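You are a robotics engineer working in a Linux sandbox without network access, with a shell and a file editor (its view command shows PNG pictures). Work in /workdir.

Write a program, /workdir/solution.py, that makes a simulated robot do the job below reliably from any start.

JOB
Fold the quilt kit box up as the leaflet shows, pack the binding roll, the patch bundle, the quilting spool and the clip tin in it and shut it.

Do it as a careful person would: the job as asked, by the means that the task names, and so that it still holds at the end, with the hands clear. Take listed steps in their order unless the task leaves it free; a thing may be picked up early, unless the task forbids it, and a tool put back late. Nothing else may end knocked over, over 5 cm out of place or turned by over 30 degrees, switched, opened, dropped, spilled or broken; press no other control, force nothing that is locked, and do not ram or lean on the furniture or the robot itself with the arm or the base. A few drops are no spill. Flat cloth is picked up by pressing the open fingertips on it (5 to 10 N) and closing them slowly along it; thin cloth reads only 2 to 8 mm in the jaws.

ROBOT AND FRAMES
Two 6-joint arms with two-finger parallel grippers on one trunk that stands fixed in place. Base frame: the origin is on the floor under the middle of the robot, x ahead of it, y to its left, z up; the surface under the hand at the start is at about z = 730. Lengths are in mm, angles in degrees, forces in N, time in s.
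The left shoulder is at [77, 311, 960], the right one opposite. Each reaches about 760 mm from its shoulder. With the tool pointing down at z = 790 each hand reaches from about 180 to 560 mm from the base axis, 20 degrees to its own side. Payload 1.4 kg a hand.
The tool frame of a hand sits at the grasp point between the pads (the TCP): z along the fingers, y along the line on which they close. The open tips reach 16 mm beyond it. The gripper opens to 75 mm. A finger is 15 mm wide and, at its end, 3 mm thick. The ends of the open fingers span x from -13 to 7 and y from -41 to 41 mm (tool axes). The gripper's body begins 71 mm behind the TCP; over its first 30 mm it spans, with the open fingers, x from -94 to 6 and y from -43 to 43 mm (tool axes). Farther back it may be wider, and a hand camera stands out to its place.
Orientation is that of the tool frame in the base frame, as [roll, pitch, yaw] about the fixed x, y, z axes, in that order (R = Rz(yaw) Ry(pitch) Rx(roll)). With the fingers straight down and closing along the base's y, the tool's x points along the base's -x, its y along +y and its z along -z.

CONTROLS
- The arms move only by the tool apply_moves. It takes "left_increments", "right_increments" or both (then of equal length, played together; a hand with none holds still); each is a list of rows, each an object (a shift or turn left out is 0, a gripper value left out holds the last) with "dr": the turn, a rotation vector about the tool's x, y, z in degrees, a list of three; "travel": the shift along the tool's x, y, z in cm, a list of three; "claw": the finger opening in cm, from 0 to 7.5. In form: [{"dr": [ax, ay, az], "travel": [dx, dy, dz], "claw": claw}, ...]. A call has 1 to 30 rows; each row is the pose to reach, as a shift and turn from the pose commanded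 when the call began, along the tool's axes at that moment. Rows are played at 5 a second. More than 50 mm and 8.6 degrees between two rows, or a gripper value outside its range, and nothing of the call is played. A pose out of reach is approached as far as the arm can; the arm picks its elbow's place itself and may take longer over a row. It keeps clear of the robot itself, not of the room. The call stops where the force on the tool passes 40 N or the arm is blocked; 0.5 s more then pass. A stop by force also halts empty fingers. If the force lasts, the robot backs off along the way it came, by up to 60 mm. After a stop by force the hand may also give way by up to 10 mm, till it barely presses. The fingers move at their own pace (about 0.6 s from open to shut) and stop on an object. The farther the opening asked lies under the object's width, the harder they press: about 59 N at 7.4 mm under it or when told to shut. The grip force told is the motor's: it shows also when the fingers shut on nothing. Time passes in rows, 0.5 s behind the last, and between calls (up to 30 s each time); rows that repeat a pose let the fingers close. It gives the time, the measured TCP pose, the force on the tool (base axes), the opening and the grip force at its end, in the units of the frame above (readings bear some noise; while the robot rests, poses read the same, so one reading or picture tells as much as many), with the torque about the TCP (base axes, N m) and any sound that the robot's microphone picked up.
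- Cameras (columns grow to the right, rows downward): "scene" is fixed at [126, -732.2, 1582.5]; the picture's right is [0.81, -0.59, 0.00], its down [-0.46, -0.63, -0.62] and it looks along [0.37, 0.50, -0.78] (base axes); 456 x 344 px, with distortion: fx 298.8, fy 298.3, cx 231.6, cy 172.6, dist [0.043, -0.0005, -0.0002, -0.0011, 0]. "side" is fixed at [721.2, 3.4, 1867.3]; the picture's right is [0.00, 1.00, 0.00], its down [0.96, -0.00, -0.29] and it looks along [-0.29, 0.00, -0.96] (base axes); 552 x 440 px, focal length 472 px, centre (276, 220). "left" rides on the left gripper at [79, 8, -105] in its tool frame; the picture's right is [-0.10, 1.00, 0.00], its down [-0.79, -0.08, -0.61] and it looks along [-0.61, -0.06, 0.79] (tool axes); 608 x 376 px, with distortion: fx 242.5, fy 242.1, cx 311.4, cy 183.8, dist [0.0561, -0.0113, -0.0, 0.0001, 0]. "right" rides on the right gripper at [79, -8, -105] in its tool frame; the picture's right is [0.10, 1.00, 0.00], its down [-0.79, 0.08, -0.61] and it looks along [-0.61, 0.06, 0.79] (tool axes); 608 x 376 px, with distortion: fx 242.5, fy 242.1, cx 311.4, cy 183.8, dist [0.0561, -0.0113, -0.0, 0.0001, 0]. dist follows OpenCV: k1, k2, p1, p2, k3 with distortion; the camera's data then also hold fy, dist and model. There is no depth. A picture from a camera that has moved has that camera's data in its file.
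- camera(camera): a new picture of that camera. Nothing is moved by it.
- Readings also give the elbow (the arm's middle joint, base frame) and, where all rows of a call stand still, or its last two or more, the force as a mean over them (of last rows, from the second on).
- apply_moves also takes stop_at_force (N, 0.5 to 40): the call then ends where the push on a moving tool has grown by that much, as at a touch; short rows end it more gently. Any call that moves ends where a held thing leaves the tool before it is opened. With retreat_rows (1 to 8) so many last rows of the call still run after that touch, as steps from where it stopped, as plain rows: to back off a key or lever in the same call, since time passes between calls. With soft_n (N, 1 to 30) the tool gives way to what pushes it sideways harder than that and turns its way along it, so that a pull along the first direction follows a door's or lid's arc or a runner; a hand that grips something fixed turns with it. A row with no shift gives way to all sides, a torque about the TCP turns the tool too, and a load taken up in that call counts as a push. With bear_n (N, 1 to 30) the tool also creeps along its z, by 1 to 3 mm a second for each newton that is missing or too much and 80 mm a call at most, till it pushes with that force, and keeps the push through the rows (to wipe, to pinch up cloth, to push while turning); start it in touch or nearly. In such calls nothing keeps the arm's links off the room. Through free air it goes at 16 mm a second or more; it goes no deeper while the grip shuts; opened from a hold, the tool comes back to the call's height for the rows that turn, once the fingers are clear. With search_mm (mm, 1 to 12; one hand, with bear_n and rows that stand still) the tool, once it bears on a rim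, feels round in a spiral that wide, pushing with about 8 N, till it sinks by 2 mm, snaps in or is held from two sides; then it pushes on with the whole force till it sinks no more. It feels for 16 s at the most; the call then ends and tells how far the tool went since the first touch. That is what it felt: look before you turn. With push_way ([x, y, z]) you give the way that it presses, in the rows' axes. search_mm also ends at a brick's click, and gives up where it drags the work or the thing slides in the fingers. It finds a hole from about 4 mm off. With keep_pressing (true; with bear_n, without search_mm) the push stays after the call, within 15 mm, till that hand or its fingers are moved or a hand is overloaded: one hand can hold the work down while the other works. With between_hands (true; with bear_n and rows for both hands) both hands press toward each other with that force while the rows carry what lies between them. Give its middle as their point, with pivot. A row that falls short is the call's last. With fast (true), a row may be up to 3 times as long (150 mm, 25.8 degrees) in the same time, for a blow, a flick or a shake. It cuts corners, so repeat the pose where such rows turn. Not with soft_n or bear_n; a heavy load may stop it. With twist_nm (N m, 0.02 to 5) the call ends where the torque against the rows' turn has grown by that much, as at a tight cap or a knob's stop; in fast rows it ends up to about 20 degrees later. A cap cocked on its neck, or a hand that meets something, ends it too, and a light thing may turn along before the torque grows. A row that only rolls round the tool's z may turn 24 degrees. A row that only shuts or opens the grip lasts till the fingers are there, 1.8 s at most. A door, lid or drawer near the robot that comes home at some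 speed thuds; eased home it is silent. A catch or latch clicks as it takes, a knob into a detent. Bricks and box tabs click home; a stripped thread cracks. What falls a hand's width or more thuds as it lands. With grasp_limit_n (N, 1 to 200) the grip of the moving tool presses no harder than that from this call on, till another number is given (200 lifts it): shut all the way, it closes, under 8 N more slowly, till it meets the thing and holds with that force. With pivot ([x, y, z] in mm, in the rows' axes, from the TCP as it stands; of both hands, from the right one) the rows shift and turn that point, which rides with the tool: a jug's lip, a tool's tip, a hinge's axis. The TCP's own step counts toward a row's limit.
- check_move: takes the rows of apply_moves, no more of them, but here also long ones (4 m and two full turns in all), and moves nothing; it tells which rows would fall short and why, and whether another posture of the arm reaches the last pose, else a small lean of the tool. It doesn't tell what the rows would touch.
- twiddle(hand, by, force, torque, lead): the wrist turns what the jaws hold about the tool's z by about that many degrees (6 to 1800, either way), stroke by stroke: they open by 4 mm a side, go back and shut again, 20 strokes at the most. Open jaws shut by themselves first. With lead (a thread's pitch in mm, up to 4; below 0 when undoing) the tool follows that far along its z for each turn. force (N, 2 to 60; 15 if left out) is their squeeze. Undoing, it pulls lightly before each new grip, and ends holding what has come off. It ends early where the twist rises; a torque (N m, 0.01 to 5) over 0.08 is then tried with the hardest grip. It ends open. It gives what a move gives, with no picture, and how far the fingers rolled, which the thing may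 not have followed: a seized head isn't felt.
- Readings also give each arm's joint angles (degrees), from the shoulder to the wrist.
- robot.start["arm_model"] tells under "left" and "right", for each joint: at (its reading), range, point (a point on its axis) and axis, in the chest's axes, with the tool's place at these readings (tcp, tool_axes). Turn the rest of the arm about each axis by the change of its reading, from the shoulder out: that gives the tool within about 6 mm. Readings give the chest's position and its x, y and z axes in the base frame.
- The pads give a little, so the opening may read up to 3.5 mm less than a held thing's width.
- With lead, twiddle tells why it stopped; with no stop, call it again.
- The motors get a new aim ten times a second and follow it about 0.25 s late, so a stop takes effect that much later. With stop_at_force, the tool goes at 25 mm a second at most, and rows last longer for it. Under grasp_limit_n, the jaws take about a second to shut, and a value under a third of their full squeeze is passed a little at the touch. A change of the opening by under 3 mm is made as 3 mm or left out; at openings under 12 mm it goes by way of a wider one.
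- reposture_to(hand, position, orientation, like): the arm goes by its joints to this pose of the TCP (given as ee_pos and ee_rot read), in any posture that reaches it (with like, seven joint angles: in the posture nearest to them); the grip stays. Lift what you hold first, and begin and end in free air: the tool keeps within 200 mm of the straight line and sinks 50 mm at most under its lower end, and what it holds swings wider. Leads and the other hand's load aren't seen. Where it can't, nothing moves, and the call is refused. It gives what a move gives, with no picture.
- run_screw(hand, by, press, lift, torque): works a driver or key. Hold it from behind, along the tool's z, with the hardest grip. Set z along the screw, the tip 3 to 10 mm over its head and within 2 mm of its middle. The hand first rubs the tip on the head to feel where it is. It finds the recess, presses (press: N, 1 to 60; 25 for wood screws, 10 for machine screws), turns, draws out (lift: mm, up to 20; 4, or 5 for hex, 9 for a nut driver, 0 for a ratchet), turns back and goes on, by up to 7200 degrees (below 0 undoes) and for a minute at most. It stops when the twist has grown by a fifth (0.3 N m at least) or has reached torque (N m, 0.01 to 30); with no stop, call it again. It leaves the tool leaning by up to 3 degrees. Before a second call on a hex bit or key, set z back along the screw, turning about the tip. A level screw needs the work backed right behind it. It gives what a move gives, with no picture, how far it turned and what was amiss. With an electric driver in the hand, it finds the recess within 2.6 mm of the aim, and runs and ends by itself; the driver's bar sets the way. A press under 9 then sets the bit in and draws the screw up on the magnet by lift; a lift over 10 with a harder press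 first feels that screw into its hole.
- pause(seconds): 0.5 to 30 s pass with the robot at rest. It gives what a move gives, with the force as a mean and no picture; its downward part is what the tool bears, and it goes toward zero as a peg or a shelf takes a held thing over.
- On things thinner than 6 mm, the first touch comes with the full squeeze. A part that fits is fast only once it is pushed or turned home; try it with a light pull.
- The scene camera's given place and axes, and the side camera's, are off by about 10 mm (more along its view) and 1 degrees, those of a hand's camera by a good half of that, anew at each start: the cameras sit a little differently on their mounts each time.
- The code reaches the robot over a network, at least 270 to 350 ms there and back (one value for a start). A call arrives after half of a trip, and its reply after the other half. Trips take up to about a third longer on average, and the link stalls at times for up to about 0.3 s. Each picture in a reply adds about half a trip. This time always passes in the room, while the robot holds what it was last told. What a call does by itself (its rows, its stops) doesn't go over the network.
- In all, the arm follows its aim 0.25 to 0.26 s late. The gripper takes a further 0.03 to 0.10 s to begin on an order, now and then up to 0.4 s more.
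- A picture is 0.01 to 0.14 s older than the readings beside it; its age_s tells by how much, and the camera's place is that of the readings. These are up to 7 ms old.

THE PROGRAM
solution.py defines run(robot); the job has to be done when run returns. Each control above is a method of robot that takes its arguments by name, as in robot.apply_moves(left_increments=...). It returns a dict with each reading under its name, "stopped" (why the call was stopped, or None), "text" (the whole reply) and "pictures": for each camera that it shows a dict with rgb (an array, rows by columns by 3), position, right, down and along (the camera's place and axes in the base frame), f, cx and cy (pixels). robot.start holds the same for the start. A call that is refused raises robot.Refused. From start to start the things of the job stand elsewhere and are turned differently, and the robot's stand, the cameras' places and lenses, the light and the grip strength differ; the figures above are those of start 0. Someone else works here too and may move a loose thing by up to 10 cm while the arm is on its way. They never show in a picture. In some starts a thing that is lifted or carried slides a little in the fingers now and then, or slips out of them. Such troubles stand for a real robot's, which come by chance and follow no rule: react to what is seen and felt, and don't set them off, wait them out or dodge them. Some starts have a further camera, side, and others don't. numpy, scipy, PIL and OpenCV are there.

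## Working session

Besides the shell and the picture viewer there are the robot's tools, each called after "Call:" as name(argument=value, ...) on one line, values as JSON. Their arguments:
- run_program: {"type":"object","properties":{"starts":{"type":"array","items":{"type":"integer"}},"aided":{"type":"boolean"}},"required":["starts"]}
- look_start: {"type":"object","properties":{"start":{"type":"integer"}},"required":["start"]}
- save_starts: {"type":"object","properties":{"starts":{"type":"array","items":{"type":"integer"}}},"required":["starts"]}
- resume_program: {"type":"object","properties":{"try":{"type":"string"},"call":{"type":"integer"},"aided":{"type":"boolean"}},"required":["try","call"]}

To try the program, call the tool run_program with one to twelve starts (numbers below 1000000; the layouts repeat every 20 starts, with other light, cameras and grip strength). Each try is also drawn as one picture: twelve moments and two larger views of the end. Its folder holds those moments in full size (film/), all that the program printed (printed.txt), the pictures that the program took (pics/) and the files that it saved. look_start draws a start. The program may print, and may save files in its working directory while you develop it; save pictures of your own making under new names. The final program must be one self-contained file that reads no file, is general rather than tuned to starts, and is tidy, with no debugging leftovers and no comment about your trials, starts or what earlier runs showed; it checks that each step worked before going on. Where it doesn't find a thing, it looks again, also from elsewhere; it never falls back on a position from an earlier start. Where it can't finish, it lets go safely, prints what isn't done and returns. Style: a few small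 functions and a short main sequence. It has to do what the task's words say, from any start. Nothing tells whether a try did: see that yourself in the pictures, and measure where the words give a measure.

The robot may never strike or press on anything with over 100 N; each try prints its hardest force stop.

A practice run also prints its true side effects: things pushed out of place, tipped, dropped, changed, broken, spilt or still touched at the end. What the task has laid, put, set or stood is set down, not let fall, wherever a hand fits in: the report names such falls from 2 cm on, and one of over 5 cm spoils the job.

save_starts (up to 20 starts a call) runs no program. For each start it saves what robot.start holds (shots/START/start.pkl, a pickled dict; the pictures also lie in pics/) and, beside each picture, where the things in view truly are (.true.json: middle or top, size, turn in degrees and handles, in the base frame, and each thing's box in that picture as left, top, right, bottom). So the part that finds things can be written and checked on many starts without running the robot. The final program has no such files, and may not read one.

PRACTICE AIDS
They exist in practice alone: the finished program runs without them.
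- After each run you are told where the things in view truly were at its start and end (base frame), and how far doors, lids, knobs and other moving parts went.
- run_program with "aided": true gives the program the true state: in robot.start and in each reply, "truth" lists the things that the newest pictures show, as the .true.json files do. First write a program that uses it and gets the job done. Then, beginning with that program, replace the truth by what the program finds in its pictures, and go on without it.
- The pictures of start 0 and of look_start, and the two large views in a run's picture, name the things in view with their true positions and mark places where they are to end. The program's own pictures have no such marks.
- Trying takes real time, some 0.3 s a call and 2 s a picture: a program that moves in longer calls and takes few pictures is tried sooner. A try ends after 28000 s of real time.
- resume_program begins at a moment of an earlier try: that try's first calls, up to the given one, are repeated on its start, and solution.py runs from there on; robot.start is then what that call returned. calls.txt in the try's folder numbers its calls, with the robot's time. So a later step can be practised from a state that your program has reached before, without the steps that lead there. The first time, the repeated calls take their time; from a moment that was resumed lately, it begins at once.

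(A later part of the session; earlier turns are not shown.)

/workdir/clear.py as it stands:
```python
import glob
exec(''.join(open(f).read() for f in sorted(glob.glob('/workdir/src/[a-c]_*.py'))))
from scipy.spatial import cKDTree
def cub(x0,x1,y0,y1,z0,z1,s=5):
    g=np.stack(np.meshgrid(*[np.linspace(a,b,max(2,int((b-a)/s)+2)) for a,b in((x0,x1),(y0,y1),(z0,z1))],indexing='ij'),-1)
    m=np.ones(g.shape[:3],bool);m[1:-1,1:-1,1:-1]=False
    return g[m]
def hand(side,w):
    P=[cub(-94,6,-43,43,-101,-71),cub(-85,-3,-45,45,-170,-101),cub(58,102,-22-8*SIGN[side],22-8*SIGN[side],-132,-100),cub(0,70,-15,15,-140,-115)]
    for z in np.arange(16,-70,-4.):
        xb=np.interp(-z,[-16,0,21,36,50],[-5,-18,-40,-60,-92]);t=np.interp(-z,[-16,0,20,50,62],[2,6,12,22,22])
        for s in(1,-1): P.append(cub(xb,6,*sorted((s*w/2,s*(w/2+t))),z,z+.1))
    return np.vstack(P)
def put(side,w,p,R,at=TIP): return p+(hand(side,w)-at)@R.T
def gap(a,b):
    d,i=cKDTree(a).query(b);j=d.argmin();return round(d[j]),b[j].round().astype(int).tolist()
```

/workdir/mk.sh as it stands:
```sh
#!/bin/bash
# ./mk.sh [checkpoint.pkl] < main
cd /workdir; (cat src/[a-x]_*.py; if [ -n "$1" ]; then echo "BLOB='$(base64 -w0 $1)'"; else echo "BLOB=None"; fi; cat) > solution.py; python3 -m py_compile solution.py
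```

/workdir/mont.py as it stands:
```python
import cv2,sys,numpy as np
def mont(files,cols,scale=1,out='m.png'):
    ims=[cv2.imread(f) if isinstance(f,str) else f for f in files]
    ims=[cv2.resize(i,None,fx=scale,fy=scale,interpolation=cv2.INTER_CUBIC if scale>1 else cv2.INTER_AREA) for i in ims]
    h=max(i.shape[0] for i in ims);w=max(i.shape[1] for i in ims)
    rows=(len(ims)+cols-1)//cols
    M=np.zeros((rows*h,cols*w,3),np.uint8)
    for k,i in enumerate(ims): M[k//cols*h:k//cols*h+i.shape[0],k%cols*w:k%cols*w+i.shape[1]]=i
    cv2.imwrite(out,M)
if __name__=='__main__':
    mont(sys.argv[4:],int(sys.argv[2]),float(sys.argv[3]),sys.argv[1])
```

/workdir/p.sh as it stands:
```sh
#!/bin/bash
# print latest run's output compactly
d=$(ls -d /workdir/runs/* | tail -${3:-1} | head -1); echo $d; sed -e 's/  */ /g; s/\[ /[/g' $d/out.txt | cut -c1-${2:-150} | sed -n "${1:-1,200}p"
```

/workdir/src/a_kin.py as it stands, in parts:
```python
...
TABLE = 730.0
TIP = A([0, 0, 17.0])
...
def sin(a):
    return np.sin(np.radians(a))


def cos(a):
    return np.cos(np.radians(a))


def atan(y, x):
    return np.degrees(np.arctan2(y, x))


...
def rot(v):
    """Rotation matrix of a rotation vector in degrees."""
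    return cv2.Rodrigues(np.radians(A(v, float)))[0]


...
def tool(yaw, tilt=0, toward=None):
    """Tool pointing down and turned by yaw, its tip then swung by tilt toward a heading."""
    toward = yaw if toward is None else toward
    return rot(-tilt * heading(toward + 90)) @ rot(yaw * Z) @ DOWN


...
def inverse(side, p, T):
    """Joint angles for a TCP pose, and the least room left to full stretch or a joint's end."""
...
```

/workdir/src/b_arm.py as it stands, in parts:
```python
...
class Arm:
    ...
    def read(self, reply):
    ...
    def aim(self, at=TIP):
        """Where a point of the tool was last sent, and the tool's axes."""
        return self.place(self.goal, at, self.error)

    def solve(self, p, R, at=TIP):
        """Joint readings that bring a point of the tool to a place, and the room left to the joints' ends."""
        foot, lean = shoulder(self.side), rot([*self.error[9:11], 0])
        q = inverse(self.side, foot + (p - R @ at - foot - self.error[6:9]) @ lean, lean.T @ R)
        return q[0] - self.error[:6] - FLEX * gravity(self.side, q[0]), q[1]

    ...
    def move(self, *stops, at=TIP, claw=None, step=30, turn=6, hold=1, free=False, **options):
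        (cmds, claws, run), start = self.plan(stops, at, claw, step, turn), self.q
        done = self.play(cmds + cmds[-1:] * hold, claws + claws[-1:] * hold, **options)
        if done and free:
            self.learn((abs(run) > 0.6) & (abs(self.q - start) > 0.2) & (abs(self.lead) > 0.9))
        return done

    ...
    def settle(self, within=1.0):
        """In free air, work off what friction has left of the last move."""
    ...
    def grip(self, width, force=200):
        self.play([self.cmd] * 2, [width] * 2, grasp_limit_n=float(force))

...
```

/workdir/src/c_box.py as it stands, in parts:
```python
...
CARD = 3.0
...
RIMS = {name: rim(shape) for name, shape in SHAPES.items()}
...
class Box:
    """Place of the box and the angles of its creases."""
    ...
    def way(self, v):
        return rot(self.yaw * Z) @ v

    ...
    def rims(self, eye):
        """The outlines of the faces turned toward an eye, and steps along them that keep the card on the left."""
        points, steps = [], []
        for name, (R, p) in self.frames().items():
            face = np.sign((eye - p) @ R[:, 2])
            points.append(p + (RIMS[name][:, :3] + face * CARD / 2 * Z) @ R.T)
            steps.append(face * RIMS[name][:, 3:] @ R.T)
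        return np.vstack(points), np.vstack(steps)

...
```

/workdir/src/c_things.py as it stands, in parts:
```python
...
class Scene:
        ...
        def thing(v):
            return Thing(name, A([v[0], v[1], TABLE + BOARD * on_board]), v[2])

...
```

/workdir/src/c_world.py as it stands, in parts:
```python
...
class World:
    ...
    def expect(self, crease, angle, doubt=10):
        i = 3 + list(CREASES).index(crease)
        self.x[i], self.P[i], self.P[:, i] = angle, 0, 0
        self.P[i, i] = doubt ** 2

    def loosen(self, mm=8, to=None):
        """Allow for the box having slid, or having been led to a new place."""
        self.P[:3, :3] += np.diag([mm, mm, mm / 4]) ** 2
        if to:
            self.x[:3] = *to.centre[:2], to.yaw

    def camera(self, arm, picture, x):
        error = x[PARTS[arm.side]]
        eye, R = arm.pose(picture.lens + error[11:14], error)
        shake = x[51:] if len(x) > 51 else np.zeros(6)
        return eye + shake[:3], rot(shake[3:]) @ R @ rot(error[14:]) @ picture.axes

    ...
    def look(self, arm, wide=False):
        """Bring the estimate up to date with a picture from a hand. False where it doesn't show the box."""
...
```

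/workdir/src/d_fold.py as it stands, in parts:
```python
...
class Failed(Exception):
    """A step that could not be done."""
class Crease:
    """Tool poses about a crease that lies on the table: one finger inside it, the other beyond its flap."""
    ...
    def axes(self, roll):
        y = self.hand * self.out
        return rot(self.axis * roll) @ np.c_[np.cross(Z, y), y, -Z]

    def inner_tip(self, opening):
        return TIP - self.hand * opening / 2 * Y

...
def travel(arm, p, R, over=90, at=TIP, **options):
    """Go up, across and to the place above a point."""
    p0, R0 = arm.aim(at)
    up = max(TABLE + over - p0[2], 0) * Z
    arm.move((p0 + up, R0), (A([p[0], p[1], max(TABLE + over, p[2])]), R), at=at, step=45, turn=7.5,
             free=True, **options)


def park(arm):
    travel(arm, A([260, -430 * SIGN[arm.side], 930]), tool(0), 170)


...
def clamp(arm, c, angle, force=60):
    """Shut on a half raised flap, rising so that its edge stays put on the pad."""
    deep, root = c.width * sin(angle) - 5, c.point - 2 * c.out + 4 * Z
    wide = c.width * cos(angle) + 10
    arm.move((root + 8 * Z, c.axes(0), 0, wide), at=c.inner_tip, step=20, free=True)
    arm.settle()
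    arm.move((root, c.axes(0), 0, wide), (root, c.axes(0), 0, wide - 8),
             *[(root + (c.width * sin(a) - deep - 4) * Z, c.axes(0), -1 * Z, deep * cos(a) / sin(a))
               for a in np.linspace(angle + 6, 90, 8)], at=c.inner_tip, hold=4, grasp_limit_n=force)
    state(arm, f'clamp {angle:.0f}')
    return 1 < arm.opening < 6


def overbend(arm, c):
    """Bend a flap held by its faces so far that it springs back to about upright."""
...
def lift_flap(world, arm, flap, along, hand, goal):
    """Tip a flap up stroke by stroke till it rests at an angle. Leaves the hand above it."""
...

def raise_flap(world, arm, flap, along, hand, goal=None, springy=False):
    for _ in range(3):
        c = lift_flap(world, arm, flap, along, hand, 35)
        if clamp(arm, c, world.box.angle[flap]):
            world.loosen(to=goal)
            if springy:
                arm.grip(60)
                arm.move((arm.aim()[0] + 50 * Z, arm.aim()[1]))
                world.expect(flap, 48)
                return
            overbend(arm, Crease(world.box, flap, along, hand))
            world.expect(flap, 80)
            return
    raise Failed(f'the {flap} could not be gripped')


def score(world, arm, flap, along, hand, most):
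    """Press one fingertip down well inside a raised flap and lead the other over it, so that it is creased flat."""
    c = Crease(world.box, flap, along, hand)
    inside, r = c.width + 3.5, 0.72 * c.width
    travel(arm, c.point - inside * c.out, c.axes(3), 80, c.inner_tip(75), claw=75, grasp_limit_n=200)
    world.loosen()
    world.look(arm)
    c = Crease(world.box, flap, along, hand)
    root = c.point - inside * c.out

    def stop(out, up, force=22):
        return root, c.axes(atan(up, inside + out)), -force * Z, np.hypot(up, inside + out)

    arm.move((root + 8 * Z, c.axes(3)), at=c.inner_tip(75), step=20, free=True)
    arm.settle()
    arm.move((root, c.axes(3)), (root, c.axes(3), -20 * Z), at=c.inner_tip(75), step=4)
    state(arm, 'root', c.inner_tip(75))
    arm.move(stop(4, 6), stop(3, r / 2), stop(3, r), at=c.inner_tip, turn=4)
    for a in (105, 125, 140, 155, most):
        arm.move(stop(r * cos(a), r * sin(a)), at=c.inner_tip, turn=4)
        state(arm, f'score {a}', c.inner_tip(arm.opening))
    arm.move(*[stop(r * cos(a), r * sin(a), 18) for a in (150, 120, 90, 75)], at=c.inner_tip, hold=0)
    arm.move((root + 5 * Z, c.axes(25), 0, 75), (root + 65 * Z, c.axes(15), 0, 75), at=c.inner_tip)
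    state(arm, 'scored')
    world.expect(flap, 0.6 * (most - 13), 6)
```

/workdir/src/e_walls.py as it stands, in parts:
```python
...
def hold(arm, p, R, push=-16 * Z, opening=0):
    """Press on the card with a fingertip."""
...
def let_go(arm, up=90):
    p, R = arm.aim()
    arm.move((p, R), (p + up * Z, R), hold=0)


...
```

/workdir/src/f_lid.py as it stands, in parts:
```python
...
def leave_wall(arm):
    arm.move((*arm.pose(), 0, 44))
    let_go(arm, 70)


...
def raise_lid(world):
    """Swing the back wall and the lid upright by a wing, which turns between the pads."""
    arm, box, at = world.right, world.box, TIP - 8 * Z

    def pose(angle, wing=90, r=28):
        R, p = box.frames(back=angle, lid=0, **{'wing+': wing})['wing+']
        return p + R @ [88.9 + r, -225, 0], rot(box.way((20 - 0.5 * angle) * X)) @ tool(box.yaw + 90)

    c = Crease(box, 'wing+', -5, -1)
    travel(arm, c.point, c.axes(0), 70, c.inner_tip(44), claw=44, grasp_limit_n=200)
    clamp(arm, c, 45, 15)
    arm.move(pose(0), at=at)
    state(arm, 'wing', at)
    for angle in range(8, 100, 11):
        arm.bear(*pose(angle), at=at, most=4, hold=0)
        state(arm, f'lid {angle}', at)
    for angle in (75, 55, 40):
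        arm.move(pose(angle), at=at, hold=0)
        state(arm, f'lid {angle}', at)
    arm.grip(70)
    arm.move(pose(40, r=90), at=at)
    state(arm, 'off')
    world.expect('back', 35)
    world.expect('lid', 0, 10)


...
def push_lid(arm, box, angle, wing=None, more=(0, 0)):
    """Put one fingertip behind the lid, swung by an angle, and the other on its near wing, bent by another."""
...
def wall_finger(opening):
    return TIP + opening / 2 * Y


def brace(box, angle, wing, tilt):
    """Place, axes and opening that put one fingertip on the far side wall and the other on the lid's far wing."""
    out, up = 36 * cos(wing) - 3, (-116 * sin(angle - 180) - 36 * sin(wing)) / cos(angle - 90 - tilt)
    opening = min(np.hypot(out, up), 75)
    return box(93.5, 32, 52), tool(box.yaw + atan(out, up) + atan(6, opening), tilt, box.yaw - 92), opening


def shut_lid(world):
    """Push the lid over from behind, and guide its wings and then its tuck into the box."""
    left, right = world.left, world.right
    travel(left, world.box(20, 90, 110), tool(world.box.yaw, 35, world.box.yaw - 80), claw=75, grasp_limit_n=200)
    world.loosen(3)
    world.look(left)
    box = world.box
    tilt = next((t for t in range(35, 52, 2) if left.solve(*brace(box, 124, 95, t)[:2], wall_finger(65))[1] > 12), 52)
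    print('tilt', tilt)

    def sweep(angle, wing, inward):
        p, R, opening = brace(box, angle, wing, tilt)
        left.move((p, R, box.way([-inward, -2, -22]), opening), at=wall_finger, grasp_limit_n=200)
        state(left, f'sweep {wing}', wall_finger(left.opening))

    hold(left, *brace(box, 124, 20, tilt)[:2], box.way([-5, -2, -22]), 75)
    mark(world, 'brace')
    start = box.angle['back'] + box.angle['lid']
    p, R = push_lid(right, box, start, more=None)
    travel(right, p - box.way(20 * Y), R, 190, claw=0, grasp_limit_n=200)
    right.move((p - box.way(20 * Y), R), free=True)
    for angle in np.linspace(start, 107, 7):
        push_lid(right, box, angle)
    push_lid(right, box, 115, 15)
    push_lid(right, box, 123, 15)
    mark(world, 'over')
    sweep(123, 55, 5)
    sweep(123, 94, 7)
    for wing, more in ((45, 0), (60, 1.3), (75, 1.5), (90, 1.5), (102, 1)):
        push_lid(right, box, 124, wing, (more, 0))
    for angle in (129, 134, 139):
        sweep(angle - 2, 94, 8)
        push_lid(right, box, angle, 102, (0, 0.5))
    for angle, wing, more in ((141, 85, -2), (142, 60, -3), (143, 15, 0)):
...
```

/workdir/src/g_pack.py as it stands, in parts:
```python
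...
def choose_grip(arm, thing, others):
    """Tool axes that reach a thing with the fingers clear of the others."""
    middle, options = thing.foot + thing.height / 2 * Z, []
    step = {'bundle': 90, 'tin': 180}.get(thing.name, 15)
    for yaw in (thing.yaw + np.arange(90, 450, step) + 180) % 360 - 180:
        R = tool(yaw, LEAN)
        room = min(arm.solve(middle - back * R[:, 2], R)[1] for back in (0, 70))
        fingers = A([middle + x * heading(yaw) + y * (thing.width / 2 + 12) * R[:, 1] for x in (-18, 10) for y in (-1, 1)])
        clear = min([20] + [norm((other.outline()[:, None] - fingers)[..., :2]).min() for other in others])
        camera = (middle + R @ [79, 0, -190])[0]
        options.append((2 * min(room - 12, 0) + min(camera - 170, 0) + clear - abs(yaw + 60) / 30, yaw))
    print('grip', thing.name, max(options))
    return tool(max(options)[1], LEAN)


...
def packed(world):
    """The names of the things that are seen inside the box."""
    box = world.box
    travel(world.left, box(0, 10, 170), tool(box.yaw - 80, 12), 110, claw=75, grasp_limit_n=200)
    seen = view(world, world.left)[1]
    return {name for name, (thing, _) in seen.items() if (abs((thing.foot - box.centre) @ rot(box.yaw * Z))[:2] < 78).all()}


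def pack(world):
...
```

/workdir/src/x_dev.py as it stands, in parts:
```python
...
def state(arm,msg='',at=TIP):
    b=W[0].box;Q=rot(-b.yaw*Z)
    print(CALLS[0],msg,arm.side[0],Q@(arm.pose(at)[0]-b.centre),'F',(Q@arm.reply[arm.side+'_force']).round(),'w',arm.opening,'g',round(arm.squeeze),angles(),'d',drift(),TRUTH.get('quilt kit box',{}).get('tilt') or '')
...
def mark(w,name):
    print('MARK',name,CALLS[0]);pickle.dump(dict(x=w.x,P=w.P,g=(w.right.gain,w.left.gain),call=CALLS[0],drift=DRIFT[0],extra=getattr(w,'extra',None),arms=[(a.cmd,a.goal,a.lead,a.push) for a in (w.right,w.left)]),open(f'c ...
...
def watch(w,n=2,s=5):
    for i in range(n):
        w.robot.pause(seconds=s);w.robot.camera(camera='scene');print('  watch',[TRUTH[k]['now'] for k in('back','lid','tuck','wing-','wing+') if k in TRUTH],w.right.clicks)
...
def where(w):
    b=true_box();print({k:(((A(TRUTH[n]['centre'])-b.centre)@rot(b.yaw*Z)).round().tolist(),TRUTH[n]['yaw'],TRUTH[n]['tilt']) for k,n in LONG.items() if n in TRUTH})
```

View /workdir/m.jpg

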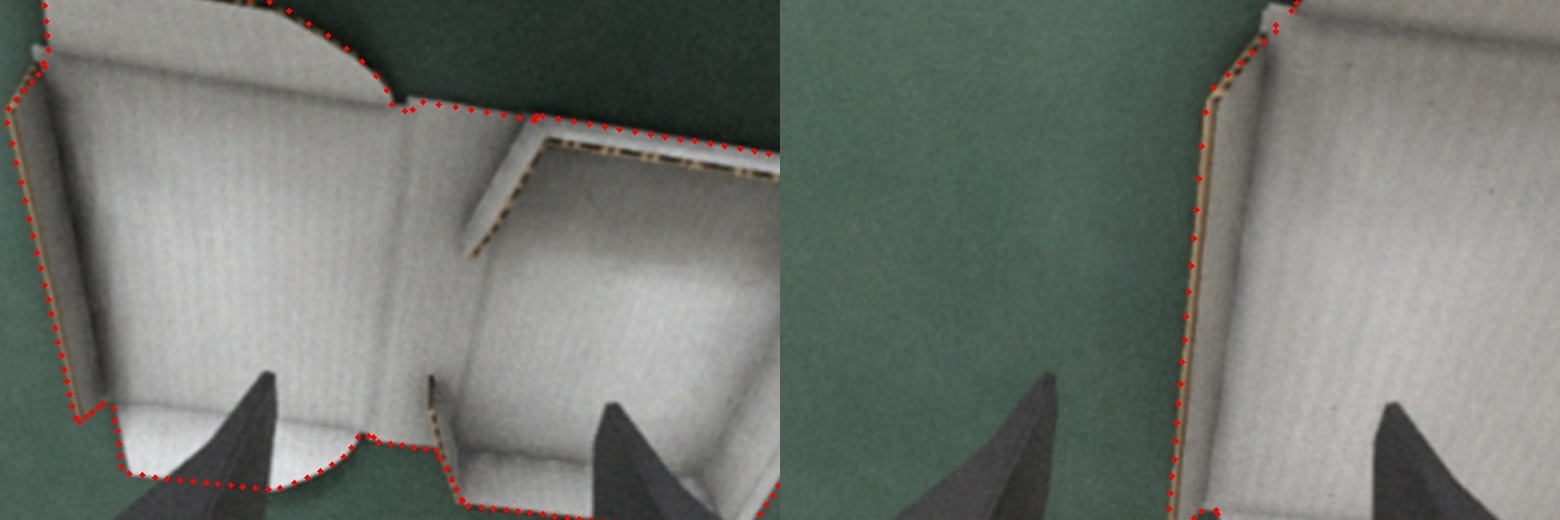

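```bash
cd /workdir && python3 - <<'E'
import re
s=open('src/c_box.py').read()
s=s.replace('''        """The outlines of the faces turned toward an eye, and steps along them that keep the card on the left."""''','''        """The panels' outlines as an eye sees them, and steps along them that keep the card on the left."""''')
s=s.replace("""            points.append(p + (RIMS[name][:, :3] + face * CARD / 2 * Z) @ R.T)
            steps.append(face * RIMS[name][:, 3:] @ R.T)
""","""            middle, step = p + RIMS[name][:, :3] @ R.T, RIMS[name][:, 3:] @ R.T
            cut_shows = (((eye - middle) * np.cross(step, R[:, 2])).sum(1) > 0) * np.clip((middle[:, 2] - TABLE - 4) / 16, 0, 1)
            points.append(middle + np.outer(0.5 - cut_shows, face * CARD * R[:, 2]))
            steps.append(face * step)
""")
open('src/c_box.py','w').write(s)
s=open('src/d_fold.py').read()
a=s.index('def raise_flap');b=s.index('def score')
s=s[:a]+'''def grip_flap(world, arm, flap, along, hand, force=60):
    """Take a flap by its faces, which stands it upright."""
    for _ in range(3):
        c = lift_flap(world, arm, flap, along, hand, 36)
        if clamp(arm, c, world.box.angle[flap], force):
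            return
        world.expect(flap, 35)
    raise Failed(f'the {flap} could not be gripped')


def raise_flap(world, arm, flap, along, hand, goal=None):
    grip_flap(world, arm, flap, along, hand)
    world.loosen(to=goal)
    overbend(arm, Crease(world.box, flap, along, hand))
    world.expect(flap, 78)


def raise_wing(world, arm, flap, hand):
    """Bend a wing no farther than upright, so that it keeps the spring that holds the lid shut."""
    grip_flap(world, arm, flap, 0, hand)
    arm.grip(60)
    let_go(arm, 50)
    world.expect(flap, 46, 2)


'''+s[b:]
s=s.replace("""    wide = c.width * cos(angle) + 10
    arm.move((root + 8 * Z, c.axes(0), 0, wide), at=c.inner_tip, step=20, free=True)
    arm.settle()
    arm.move((root, c.axes(0), 0, wide), (root, c.axes(0), 0, wide - 8),""","""    wide = c.width * cos(angle) + 17
    arm.move((root + 8 * Z, c.axes(0), 0, wide), at=c.inner_tip, step=20, free=True)
    arm.settle()
    arm.move((root, c.axes(0), 0, wide), (root, c.axes(0), 0, wide - 15),""")
open('src/d_fold.py','w').write(s)
s=open('src/f_lid.py').read()
s=s.replace("""    arm, box, at = world.right, world.box, TIP - 8 * Z

    def pose""","""    arm, at = world.right, TIP - 8 * Z
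    world.expect('wing+', 46, 2)
    grip_flap(world, arm, 'wing+', -5, -1, 15)
    box = world.box

    def pose""").replace("""    c = Crease(box, 'wing+', -5, -1)
    travel(arm, c.point, c.axes(0), 70, c.inner_tip(44), claw=44, grasp_limit_n=200)
    clamp(arm, c, 45, 15)
""","")
a=s.index('def brace')
s=s[:a]+'''def brace(box, angle, wing, tilt):
    """Place, axes and opening that put one fingertip on the far side wall and the other on the lid's far wing."""
    out, up = 36 * cos(wing) + 2, (126 * sin(angle) - 36 * sin(wing)) / cos(angle - 90 - tilt)
    R = rot(box.way(8 * Y)) @ tool(box.yaw + atan(out, up) - 6, tilt, box.yaw - 92)
    return box(94.5, 42, 52), R, min(np.hypot(out, up), 75)


def guide_wings(world):
    """Push the lid over from behind while a finger of each hand keeps a wing inside its wall."""
    left, right = world.left, world.right
    travel(left, world.box(20, 90, 110), tool(world.box.yaw, 35, world.box.yaw - 80), claw=75, grasp_limit_n=200)
    world.loosen(3)
    world.look(left)
    box = world.box
    tilt = next((t for t in range(42, 56, 2) if left.solve(*brace(box, 124, 95, t)[:2], wall_finger(65))[1] > 12), 56)
    print('tilt', tilt)

    def sweep(angle, wing, inward):
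        p, R, opening = brace(box, angle, wing, tilt)
        left.move((p, R, box.way([-inward, -2, -22]), opening), at=wall_finger, grasp_limit_n=200)
        state(left, f'sweep {wing} {(left.pose(TIP-left.opening/2*Y+6*X)[0]-box.centre)@rot(box.yaw*Z)}', wall_finger(left.opening))

    hold(left, *brace(box, 124, 20, tilt)[:2], box.way([-4, -2, -22]), 75)
    mark(world, 'brace')
    start = box.angle['back'] + box.angle['lid']
    p, R = push_lid(right, box, start, more=None)
    travel(right, p - box.way(20 * Y), R, 190, claw=0, grasp_limit_n=200)
    right.move((p - box.way(20 * Y), R), free=True)
    for angle in np.linspace(start, 107, 7):
        push_lid(right, box, angle)
    push_lid(right, box, 115, 15)
    push_lid(right, box, 124, 15)
    mark(world, 'over')
    sweep(124, 55, 5)
    sweep(124, 91, 7)
    for wing, more in ((45, 0), (60, 1.3), (75, 1.3), (88, 0.5), (96, 0)):
        push_lid(right, box, 125, wing, (more, 0))
    for angle in (129, 134, 139, 144):
        sweep(angle - 2, 91, 8)
        push_lid(right, box, angle, 96, (0, 0.3))
    for angle, wing, more in ((144, 75, -2.5), (145, 15, -2.5)):
        push_lid(right, box, angle, wing, (more, 0))
    sweep(140, 40, 4)
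    push_lid(right, box, 152, 15)
    mark(world, 'wings')
    p, R = right.pose()
    right.move((p, R), (p + box.way([0, -12, 25]), R))
    state(right, 'off')
    p, R = left.aim()
    left.move((p, R), (p - 25 * R[:, 2], R), (p + box.way([10, 130, 45]), R), hold=0)
    state(left, 'off')
    mark(world, 'free')
'''
open('src/f_lid.py','w').write(s)
s=open('src/g_pack.py').read()
s=s.replace("box(0, 10, 170), tool(box.yaw - 80, 12)","box(-45, 135, 185), tool(box.yaw - 60, 20)").replace("    print('grip', thing.name, max(options))\n","")
open('src/g_pack.py','w').write(s)
E
cat > e2.py <<E
from clear import *
exec(open('src/f_lid.py').read())
for c in ((379,-114),(360,-138),(365,-120)):
    b=Box(c,0);o=[]
    for t in (42,46,50,54):
        p,R,w=brace(b,124,91,t);o.append((round(inverse('left',p-R@wall_finger(w),R)[1]),(p-b.centre+R@[6,-w,0]).round(1).tolist()))
    print(o)
E
python3 e2.py
./mk.sh runs/091_start16/ck_ears.pkl <<E
def main(w):
    R,L=w.right,w.left
    raise_lid(w)
    leave_wall(L);travel(L,w.box(0,200,130),tool(-30))
    w.expect('tuck',95);w.expect('wing-',45)
    travel(R,w.box(-60,-200,260),tool(-20),claw=75);w.loosen();w.look(R);state(R)
    park(R);mark(w,'lidup')
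    try: pack(w)
    finally: where(w)
    mark(w,'packed')
    guide_wings(w);watch(w,1)
E
```

```text
[(0, [89.8, -8.7, 99.1]), (10, [90.4, -6.0, 103.1]), (19, [91.0, -3.2, 107.3]), (28, [91.6, -0.2, 111.6])]
[(7, [89.8, -8.7, 99.1]), (17, [90.4, -6.0, 103.1]), (27, [91.0, -3.2, 107.3]), (37, [91.6, -0.2, 111.6])]
[(11, [89.8, -8.7, 99.1]), (20, [90.4, -6.0, 103.1]), (30, [91.0, -3.2, 107.3]), (38, [91.6, -0.2, 111.6])]
```

Call:
resume_program(try="091_start16", call=504, aided=true)

```text
start 16: the program ran to its end; ended at 1165 s after 120 calls; force stops 0; side effects: kit box right dust is still touched; kit box left side is still touched; kit box lid is still touched; kit box left dust is still touched; picture: runs/092_start16/film.png
truly, at the start (base frame, mm): quilt kit box middle [431.0, -170.0, 731.0], turned 176.0 degrees; binding roll middle [299.0, 189.0, 753.0], turned -90.0 degrees; quilt kit box inside top [431.0, -172.0, 733.0], turned 176.0 degrees; patch bundle middle [423.0, 125.0, 749.0], turned -86.0 degrees; quilting spool middle [326.0, 117.0, 755.0], turned -90.0 degrees; clip tin middle [401.0, 195.0, 747.0], turned -93.0 degrees; quilt kit box right front ear middle [321.0, -52.0, 731.0], turned to -0.0 degrees (shut 90.0, open 0.0); quilt kit box right side middle [313.0, -161.0, 731.0], turned to 0.0 degrees (shut 90.0, open 0.0); parts board middle [361.0, 157.0, 734.0], turned -90.0 degrees; quilt kit box front wall middle [439.0, -61.0, 731.0], turned to -0.0 degrees (shut 90.0, open 0.0); quilt kit box right back ear middle [305.0, -270.0, 731.0], turned to 0.0 degrees (shut 90.0, open 0.0); quilt kit box wall top middle [441.0, -33.0, 731.0], turned to -0.0 degrees (shut 90.0, open 0.0); quilt kit box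 inner wall middle [444.0, -5.0, 731.0], turned to -0.0 degrees (shut 90.0, open 0.0); quilt kit box back wall middle [423.0, -279.0, 731.0], turned to -0.0 degrees (shut 90.0, open 0.0); quilt kit box right lid wing middle [307.0, -378.0, 731.0], turned to 0.0 degrees (shut 90.0, open 0.0); quilt kit box left front ear middle [558.0, -69.0, 731.0], turned to -0.0 degrees (shut 90.0, open 0.0)
truly, at the end (base frame, mm): quilt kit box middle [374.0, -105.0, 731.0], turned 168.0 degrees; binding roll middle [414.0, -92.0, 748.0], turned -135.0 degrees; quilt kit box inside top [374.0, -107.0, 733.0], turned 168.0 degrees; patch bundle middle [402.0, -151.0, 744.0], turned -101.0 degrees; quilting spool middle [341.0, -76.0, 750.0], turned -130.0 degrees; clip tin middle [330.0, -129.0, 742.0], turned 169.0 degrees; quilt kit box left lid wing middle [476.0, -135.0, 819.0], turned to 27.0 degrees (shut 90.0, open 0.0); quilt kit box right lid wing middle [269.0, -92.0, 818.0], turned to 31.4 degrees (shut 90.0, open 0.0); quilt kit box left side middle [465.0, -124.0, 757.0], turned to 91.6 degrees (shut 90.0, open 0.0); quilt kit box lid middle [371.0, -121.0, 824.0], turned to 56.5 degrees (shut 90.0, open 0.0); quilt kit box lid flap middle [386.0, -48.0, 848.0], turned to 99.3 degrees (shut 90.0, open 0.0); quilt kit box wall top middle [390.0, -25.0, 782.0], turned to 88.8 degrees (shut 90.0, open 0.0); quilt kit box inner wall middle [390.0, -29.0, 757.0], turned to 90.4 degrees (shut 90.0, open 0.0); quilt kit box front wall middle [391.0, -22.0, 757.0], turned to 89.4 degrees (shut 90.0, open 0.0); quilt kit box right side middle [282.0, -86.0, 757.0], turned to 89.0 degrees (shut 90.0, open 0.0); quilt kit box right back ear middle [294.0, -166.0, 757.0],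 turned to 98.8 degrees (shut 90.0, open 0.0)
truly, parts that move: quilt kit box right front ear turns from 90 (shut) to 0 (open) degrees: -0 at the start, -0 to -0 on the way, -0 at the end; quilt kit box right side turns from 90 (shut) to 0 (open) degrees: 0 at the start, 0 to 89.8 on the way, 89 at the end; quilt kit box front wall turns from 90 (shut) to 0 (open) degrees: -0 at the start, -0 to 90.5 on the way, 89.4 at the end; quilt kit box right back ear turns from 90 (shut) to 0 (open) degrees: 0 at the start, 0 to 170.6 on the way, 98.8 at the end; quilt kit box wall top turns from 90 (shut) to 0 (open) degrees: -0 at the start, -0 to 90.2 on the way, 88.8 at the end; quilt kit box inner wall turns from 90 (shut) to 0 (open) degrees: -0 at the start, -0 to 91.4 on the way, 90.4 at the end; quilt kit box back wall turns from 90 (shut) to 0 (open) degrees: -0 at the start, -0.2 to 90.5 on the way, 52.7 at the end; quilt kit box right lid wing turns from 90 (shut) to 0 (open) degrees: 0 at the start, 0 to 58 on the way, 31.4 at the end
FAILED the lid is stuck
```

```bash
cd /workdir && ./p.sh 1,100 170 | grep -v ' ear r\| lid [0-9]* r\|down l\|gripped l\|None'
```

```text
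/workdir/runs/092_start16
506 look r 71 0 [378.2 -117.6 -1. ] moved [3.2 -4.1 1. ] d [-0.2 2.8 -0.3] tuck=92(99) wing+=51(47)
510 clamp 51 r [91.4 -224.1 13.4] F [9. 1. -3.] w 2.3 g 19 front=90 top=89 inner=91 tuck=99 side-=90 back ear-=92 side+=92 back ear+=91 wing+=90 d [-0.2 2.8 0.2] 
511 wing r [85.6 -227.4 24.9] F [-7. 2. -1.] w 2.7 g 16 back=2 lid=-7 d [-1.2 0.8 -0.9] 2
REACH right [466.4 -160.7 868.6] [33.1 60.5 46.7 88.2 113.4 -53.9] -1.324527533099186
525 off r [88.3 -132.3 146.6] F [-0. -1. -3.] w 70.2 g 0 back=33 lid=-0 wing+=52 d [-1.2 1.8 -0.3] 
530 look r 185 0 [376.4 -118.4 -1.3] moved [-1.8 -0.9 -0.3] d [0.6 2.6 -0. ] back=36(33) lid=-6(-0) tuck=96(99) wing-=51(45)
530 r [-55.4 -196.9 259.9] F [6. 0. 3.] w 74.9 g 0 wing-=45 d [0.6 2.6 -0. ] 
MARK lidup 531
533 view s[2,19,0] 0.9 r[2,12,0] 1.4 b[-2,12,0] 1.2 t[0,12,0] 1.1
535 view s[-4,9,0] 0.7 r[0,-3,0] 3.0 b[-5,4,0] 1.1 t[-5,4,0] 1.4
543 set l [-36.5 32.7 22. ] F [-0. 0. 6.] w 31.2 g 13 d [0.6 2.6 -0. ] 
547 view s[-176,-92,5] 7.1 r[-5,9,0] 0.8 b[-8,-1,0] 4.9 t[-8,8,0] 2.4
555 set l [37.1 28.6 19.8] F [-0. 2. 5.] w 46.4 g 14 d [0.6 2.6 -0. ] 
559 view b[-2,8,0] 0.6 t[0,5,0] 1.1
572 set l [37. -34. 18.] F [2. -1. 6.] w 51.9 g 17 d [0.6 2.6 -0. ] 
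576 view r[55,-68,-3] 27.4 t[-6,5,0] 1.1
587 set l [-36.4 -30.6 18.3] F [2. -2. 7.] w 42.1 g 16 d [0.6 2.6 -0. ] 
591 view s[1,11,5] 2.6 r[4,-1,-3] 1.8 b[8,-8,-3] 1.9 t[2,7,5] 1.4
{'spool': ([-37.0, 22.0, 20.0], -120.0, 0), 'roll': ([38.0, 20.0, 18.0], -125.0, 0), 'bundle': ([37.0, -39.0, 14.0], -91.0, 0), 'tin': ([-38.0, -33.0, 12.0], 179.0, 0)}
MARK packed 591
593 look l 54 0 [373.8 -116.2 -0.6] moved [-2.6 2.2 0.7] d [3.2 0.4 -0.7] back=37(33) lid=-6(-0) tuck=95(99) wing-=51(45) back ear+=85(91)
tilt 48
597 hold l [90.4 38.4 56.2] F [-3. 5. 24.] w 73.7 g 0 d [3.2 0.4 -0.7] 
MARK brace 597
607 shut 115 15 [-5.2 -0.6 -2.9] [-0.3 1.2 1.1] r [-49.8 -32.7 167.2] F [5. -2. 2.] w 68.6 g 0 lid=24 d [3.2 0.4 -1.3] 
608 shut 124 15 [-1.5 -3.7 -3.1] [-0.2 0.8 0.7] r [-53.4 -12.6 158. ] F [-4. -4. -1.] w 68.6 g 0 lid=33 d [3.2 0.4 -1.3] 
MARK over 608
609 sweep 55 [106.1 -8.6 111. ] l [89.6 38.4 56.3] F [9. 0. 17.] w 73.7 g 0 d [3.2 0.4 -1.3] 
610 sweep 91 [84.1 -5.9 108. ] l [84. 38.6 54.4] F [7. 0. 18.] w 69.4 g 0 lid=28 d [-5.8 9.4 -7.6] 
611 shut 125 45 [0.1 -1.5 -0.4] [-0.1 0.6 0.7] r [-54.5 -13.3 154.3] F [5. 1. 2.] w 65.5 g 0 d [-5.8 9.4 -7.6] 
612 shut 125 60 [4.5 -0.4 3.8] [1.6 0.3 1.1] r [-59.6 -14.2 149.9] F [3. 1. 2.] w 60.1 g 0 lid=30 wing-=52 d [-5.8 9.4 -7.6] 
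613 shut 125 75 [3.4 0.2 2.5] [3.5 0.3 1. ] r [-57.8 -15.2 151.4] F [-1. -0. 4.] w 56.9 g 1 lid=36 wing-=55 wing+=50 d [-5.8 9.4 -7.6] 
614 shut 125 88 [6.8 1.3 3.6] [6.3 0.6 -0.1] r [-61.9 -16. 150. ] F [-4. -3. 7.] w 50.3 g 1 lid=40 wing-=58 wing+=37 d [-5.8 9.4 -7.6] 
615 shut 125 96 [8. 1.4 5.7] [8.5 0.7 -0.8] r [-63.2 -16. 147.9] F [-5. -3. 7.] w 46.8 g 2 lid=43 wing-=49 wing+=26 d [-5.8 9.4 -7.6] 
616 sweep 91 [82.2 -3.1 103.1] l [84.3 38.3 53.9] F [6. 2. 19.] w 64.0 g 0 wing+=31 d [-5.8 9.4 -7.6] 
617 shut 129 96 [6.3 1.5 5.8] [9.8 1. -0.9] r [-61.4 -9.1 142.8] F [-11. -8. 2.] w 46.8 g 1 lid=48 wing+=17 d [-5.8 9.4 -7.6] 
618 sweep 91 [81.2 0.8 96.6] l [84.1 37.8 53.1] F [11. -2. 19.] w 56.9 g 0 wing-=46 wing+=23 d [-5.8 9.4 -8.2] 
619 shut 134 96 [4.4 4.1 -1.5] [11.4 1.9 -3.4] r [-59.6 -3.5 142.9] F [-16. -12. 10.] w 46.4 g 1 lid=51 back ear-=94 wing-=42 wing+=19 d [-5.8 9.4 -8.2] 
620 sweep 91 [81.9 4.8 91.1] l [85.7 36.7 53.8] F [4. 1. 20.] w 48.8 g 0 lid=53 back ear-=98 wing-=38 wing+=22 d [-4.8 9.4 -8.7] 
621 shut 139 96 [3.2 4.2 -7.9] [10.5 2.2 -5.4] r [-58.4 3.9 141.6] F [-18. -7. 20.] w 46.4 g 0 wing-=36 d [-4.8 9.4 -8.7] 
622 sweep 91 [84.4 11.1 83.6] l [89.6 36.5 52.8] F [11. -1. 18.] w 39.8 g 0 lid=56 back ear-=100 wing-=32 wing+=27 d [-0.8 12.4 -11. ] 
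623 shut 144 96 [-1.2 -0.1 -14.4] [9.6 2.3 -6.9] r [-54.2 15.2 139.5] F [-19. -8. 25.] w 46.0 g 0 d [-0.8 12.4 -11. ] 
624 shut 144 75 [-11.6 -0.4 -15.6] [6.3 3. -9. ] r [-43.4 15.4 141.1] F [-7. -5. 6.] w 55.4 g 0 d [-0.8 12.4 -11.2] 
FAILED the lid is stuck
```

```bash
cd /workdir
./mk.sh runs/092_start16/ck_over.pkl <<E
def main(w):
    R,L=w.right,w.left;box=w.box
    for wing,inward in ((20,4),(55,5),(65,5),(78,6),(91,7)):
        p, Q, opening = brace(box, 124, wing, 48)
        L.move((p, Q, box.way([-inward, -2, -22]), opening), at=wall_finger, grasp_limit_n=200)
        w.robot.camera(camera='left')
        if wing in(55,78): w.robot.camera(camera='side')
        state(L, f'sweep {wing} {(L.pose(TIP-L.opening/2*Y+6*X)[0]-box.centre)@rot(box.yaw*Z)}', wall_finger(L.opening))
E
```

```text
(no output)
```

Call:
resume_program(try="092_start16", call=608, aided=true)

```text
start 16: the program ran to its end; ended at 1152 s after 12 calls; force stops 0; side effects: kit box lid is still touched; kit box left side is still touched; picture: runs/093_start16/film.png
truly, at the start (base frame, mm): quilt kit box middle [431.0, -170.0, 731.0], turned 176.0 degrees; binding roll middle [299.0, 189.0, 753.0], turned -90.0 degrees; quilt kit box inside top [431.0, -172.0, 733.0], turned 176.0 degrees; patch bundle middle [423.0, 125.0, 749.0], turned -86.0 degrees; quilting spool middle [326.0, 117.0, 755.0], turned -90.0 degrees; clip tin middle [401.0, 195.0, 747.0], turned -93.0 degrees; quilt kit box right front ear middle [321.0, -52.0, 731.0], turned to -0.0 degrees (shut 90.0, open 0.0); quilt kit box right side middle [313.0, -161.0, 731.0], turned to 0.0 degrees (shut 90.0, open 0.0); parts board middle [361.0, 157.0, 734.0], turned -90.0 degrees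; quilt kit box front wall middle [439.0, -61.0, 731.0], turned to -0.0 degrees (shut 90.0, open 0.0); quilt kit box right back ear middle [305.0, -270.0, 731.0], turned to 0.0 degrees (shut 90.0, open 0.0); quilt kit box wall top middle [441.0, -33.0, 731.0], turned to -0.0 degrees (shut 90.0, open 0.0); quilt kit box inner wall middle [444.0, -5.0, 731.0], turned to -0.0 degrees (shut 90.0, open 0.0); quilt kit box back wall middle [423.0, -279.0, 731.0], turned to -0.0 degrees (shut 90.0, open 0.0); quilt kit box right lid wing middle [307.0, -378.0, 731.0], turned to 0.0 degrees (shut 90.0, open 0.0); quilt kit box left front ear middle [558.0, -69.0, 731.0], turned to -0.0 degrees (shut 90.0, open 0.0)
truly, at the end (base frame, mm): quilt kit box middle [371.0, -111.0, 731.0], turned 174.0 degrees; binding roll middle [410.0, -95.0, 748.0], turned -130.0 degrees; patch bundle middle [403.0, -154.0, 744.0], turned -96.0 degrees; quilting spool middle [336.0, -84.0, 750.0], turned -125.0 degrees; quilt kit box right lid wing middle [265.0, -130.0, 846.0], turned to 44.6 degrees (shut 90.0, open 0.0); quilt kit box left lid wing middle [468.0, -151.0, 846.0], turned to 50.8 degrees (shut 90.0, open 0.0); quilt kit box left side middle [463.0, -121.0, 757.0], turned to 91.6 degrees (shut 90.0, open 0.0); quilt kit box lid flap middle [372.0, -100.0, 906.0], turned to 99.3 degrees (shut 90.0, open 0.0); quilt kit box lid middle [366.0, -155.0, 850.0], turned to 29.3 degrees (shut 90.0, open 0.0); quilt kit box wall top middle [380.0, -30.0, 782.0], turned to 88.8 degrees (shut 90.0, open 0.0); quilt kit box inner wall middle [380.0, -34.0, 757.0], turned to 90.4 degrees (shut 90.0, open 0.0); quilt kit box front wall middle [381.0, -27.0, 757.0], turned to 89.4 degrees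 (shut 90.0, open 0.0); quilt kit box left back ear middle [426.0, -198.0, 756.0], turned to 91.0 degrees (shut 90.0, open 0.0); quilt kit box right side middle [278.0, -100.0, 757.0], turned to 89.8 degrees (shut 90.0, open 0.0); quilt kit box back wall middle [362.0, -194.0, 757.0], turned to 90.5 degrees (shut 90.0, open 0.0); leaflet middle [709.0, -56.0, 863.0], turned -89.0 degrees
truly, parts that move: quilt kit box right front ear turns from 90 (shut) to 0 (open) degrees: -0 at the start, -0 to 90 on the way, 89.6 at the end; quilt kit box right side turns from 90 (shut) to 0 (open) degrees: 0 at the start, 0 to 89.8 on the way, 89.8 at the end; quilt kit box front wall turns from 90 (shut) to 0 (open) degrees: -0 at the start, -0 to 90.5 on the way, 89.4 at the end; quilt kit box right back ear turns from 90 (shut) to 0 (open) degrees: 0 at the start, 0 to 91.6 on the way, 91.6 at the end; quilt kit box wall top turns from 90 (shut) to 0 (open) degrees: -0 at the start, -0 to 90.2 on the way, 88.8 at the end; quilt kit box inner wall turns from 90 (shut) to 0 (open) degrees: -0 at the start, -0 to 91.3 on the way, 90.4 at the end; quilt kit box back wall turns from 90 (shut) to 0 (open) degrees: -0 at the start, -0.1 to 90.5 on the way, 90.5 at the end; quilt kit box right lid wing turns from 90 (shut) to 0 (open) degrees: 0 at the start, 0 to 44.6 on the way, 44.6 at the end
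```

```bash
cd /workdir && ./p.sh 1,100 170; ls runs/093*/pics | grep png; python3 - <<E
import cv2,glob
from mont import mont
F=sorted(glob.glob('runs/093*/pics/*.png'))
L=[cv2.imread(f) for f in F if 'left' in f][-5:]
S=[cv2.resize(cv2.imread(f)[150:275,130:332],None,fx=3,fy=3,interpolation=cv2.INTER_CUBIC) for f in F if 'side' in f][-2:]
mont([L[1],L[2],L[3],L[4]]+S,3,0.9,'m.jpg')
E
```

```text
/workdir/runs/093_start16
610 sweep 20 [112.6 -8.9 110.7] l [90.8 37.6 57.6] F [-2. 3. 24.] w 73.7 g 0 front=89 top=89 inner=90 lid=33 tuck=99 side-=90 wing-=45 side+=92 back ear+=91 wing+=51 d [3
613 sweep 55 [106.3 -8.6 111.4] l [89.9 38.2 56.6] F [8. 0. 17.] w 73.7 g 0 back=90 back ear-=92 d [3.2 0.4 -1.3] 
615 sweep 65 [104.6 -8.2 110.8] l [90. 38.9 55.7] F [9. -1. 17.] w 73.7 g 0 d [3.2 0.4 -1.3] 
618 sweep 78 [95.6 -8.1 110.6] l [87.2 39.3 54.5] F [9. -0. 19.] w 73.7 g 0 lid=31 d [0.2 3.4 -3.6] 
620 sweep 91 [84.6 -5.6 107.3] l [84.5 39. 53.8] F [10. -0. 17.] w 69.4 g 0 lid=29 d [-3.8 6.4 -5.6] 
676_left.png
678_left.png
679_side.png
681_left.png
683_left.png
684_side.png
686_left.png
```

View /workdir/m.jpg

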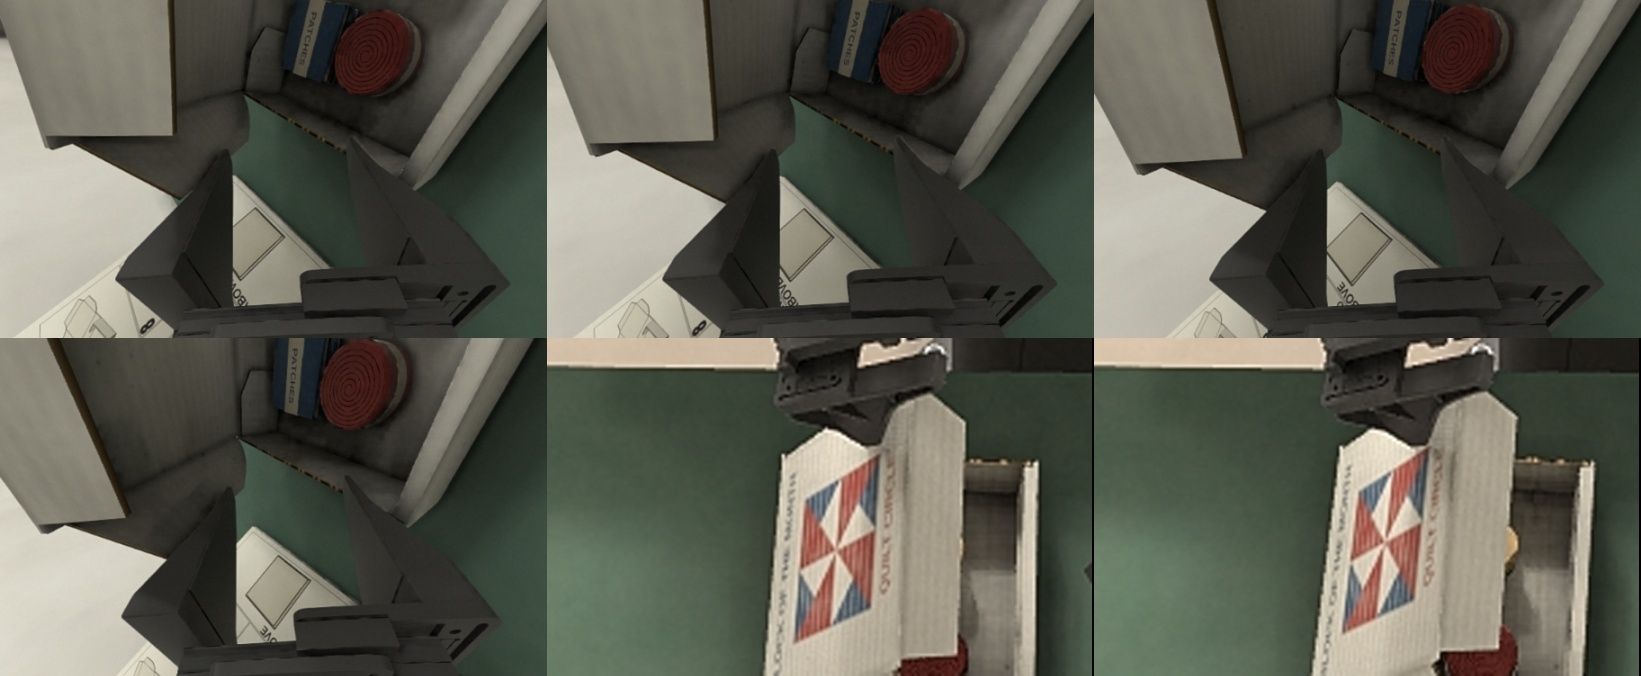

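```bash
cd /workdir && python3 - <<'E'
s=open('src/f_lid.py').read()
s=s.replace("""    out, up = 36 * cos(wing) + 2, (126 * sin(angle) - 36 * sin(wing)) / cos(angle - 90 - tilt)
    R = rot(box.way(8 * Y)) @ tool(box.yaw + atan(out, up) - 6, tilt, box.yaw - 92)
    return box(94.5, 42, 52), R, min(np.hypot(out, up), 75)
""","""    out = 42 * cos(wing) + 3
    up = min((114 * sin(angle) - 36 * sin(wing)) / cos(angle - 90 - tilt), np.sqrt(75 ** 2 - out ** 2))
    R = rot(box.way(8 * Y)) @ tool(box.yaw + atan(out, up) - 6, tilt, box.yaw - 92)
    return box(95.5, 30, 52), R, np.hypot(out, up)
""").replace("brace(box, 124, 20, tilt)","brace(box, 124, 0, tilt)").replace("sweep(140, 40, 4)","sweep(130, 40, 4)")
open('src/f_lid.py','w').write(s)
E
cat > /tmp/m.txt <<E
def main(w):
    guide_wings(w);watch(w,1)
E
./mk.sh runs/092_start16/ck_packed.pkl < /tmp/m.txt
```

```text
(no output)
```

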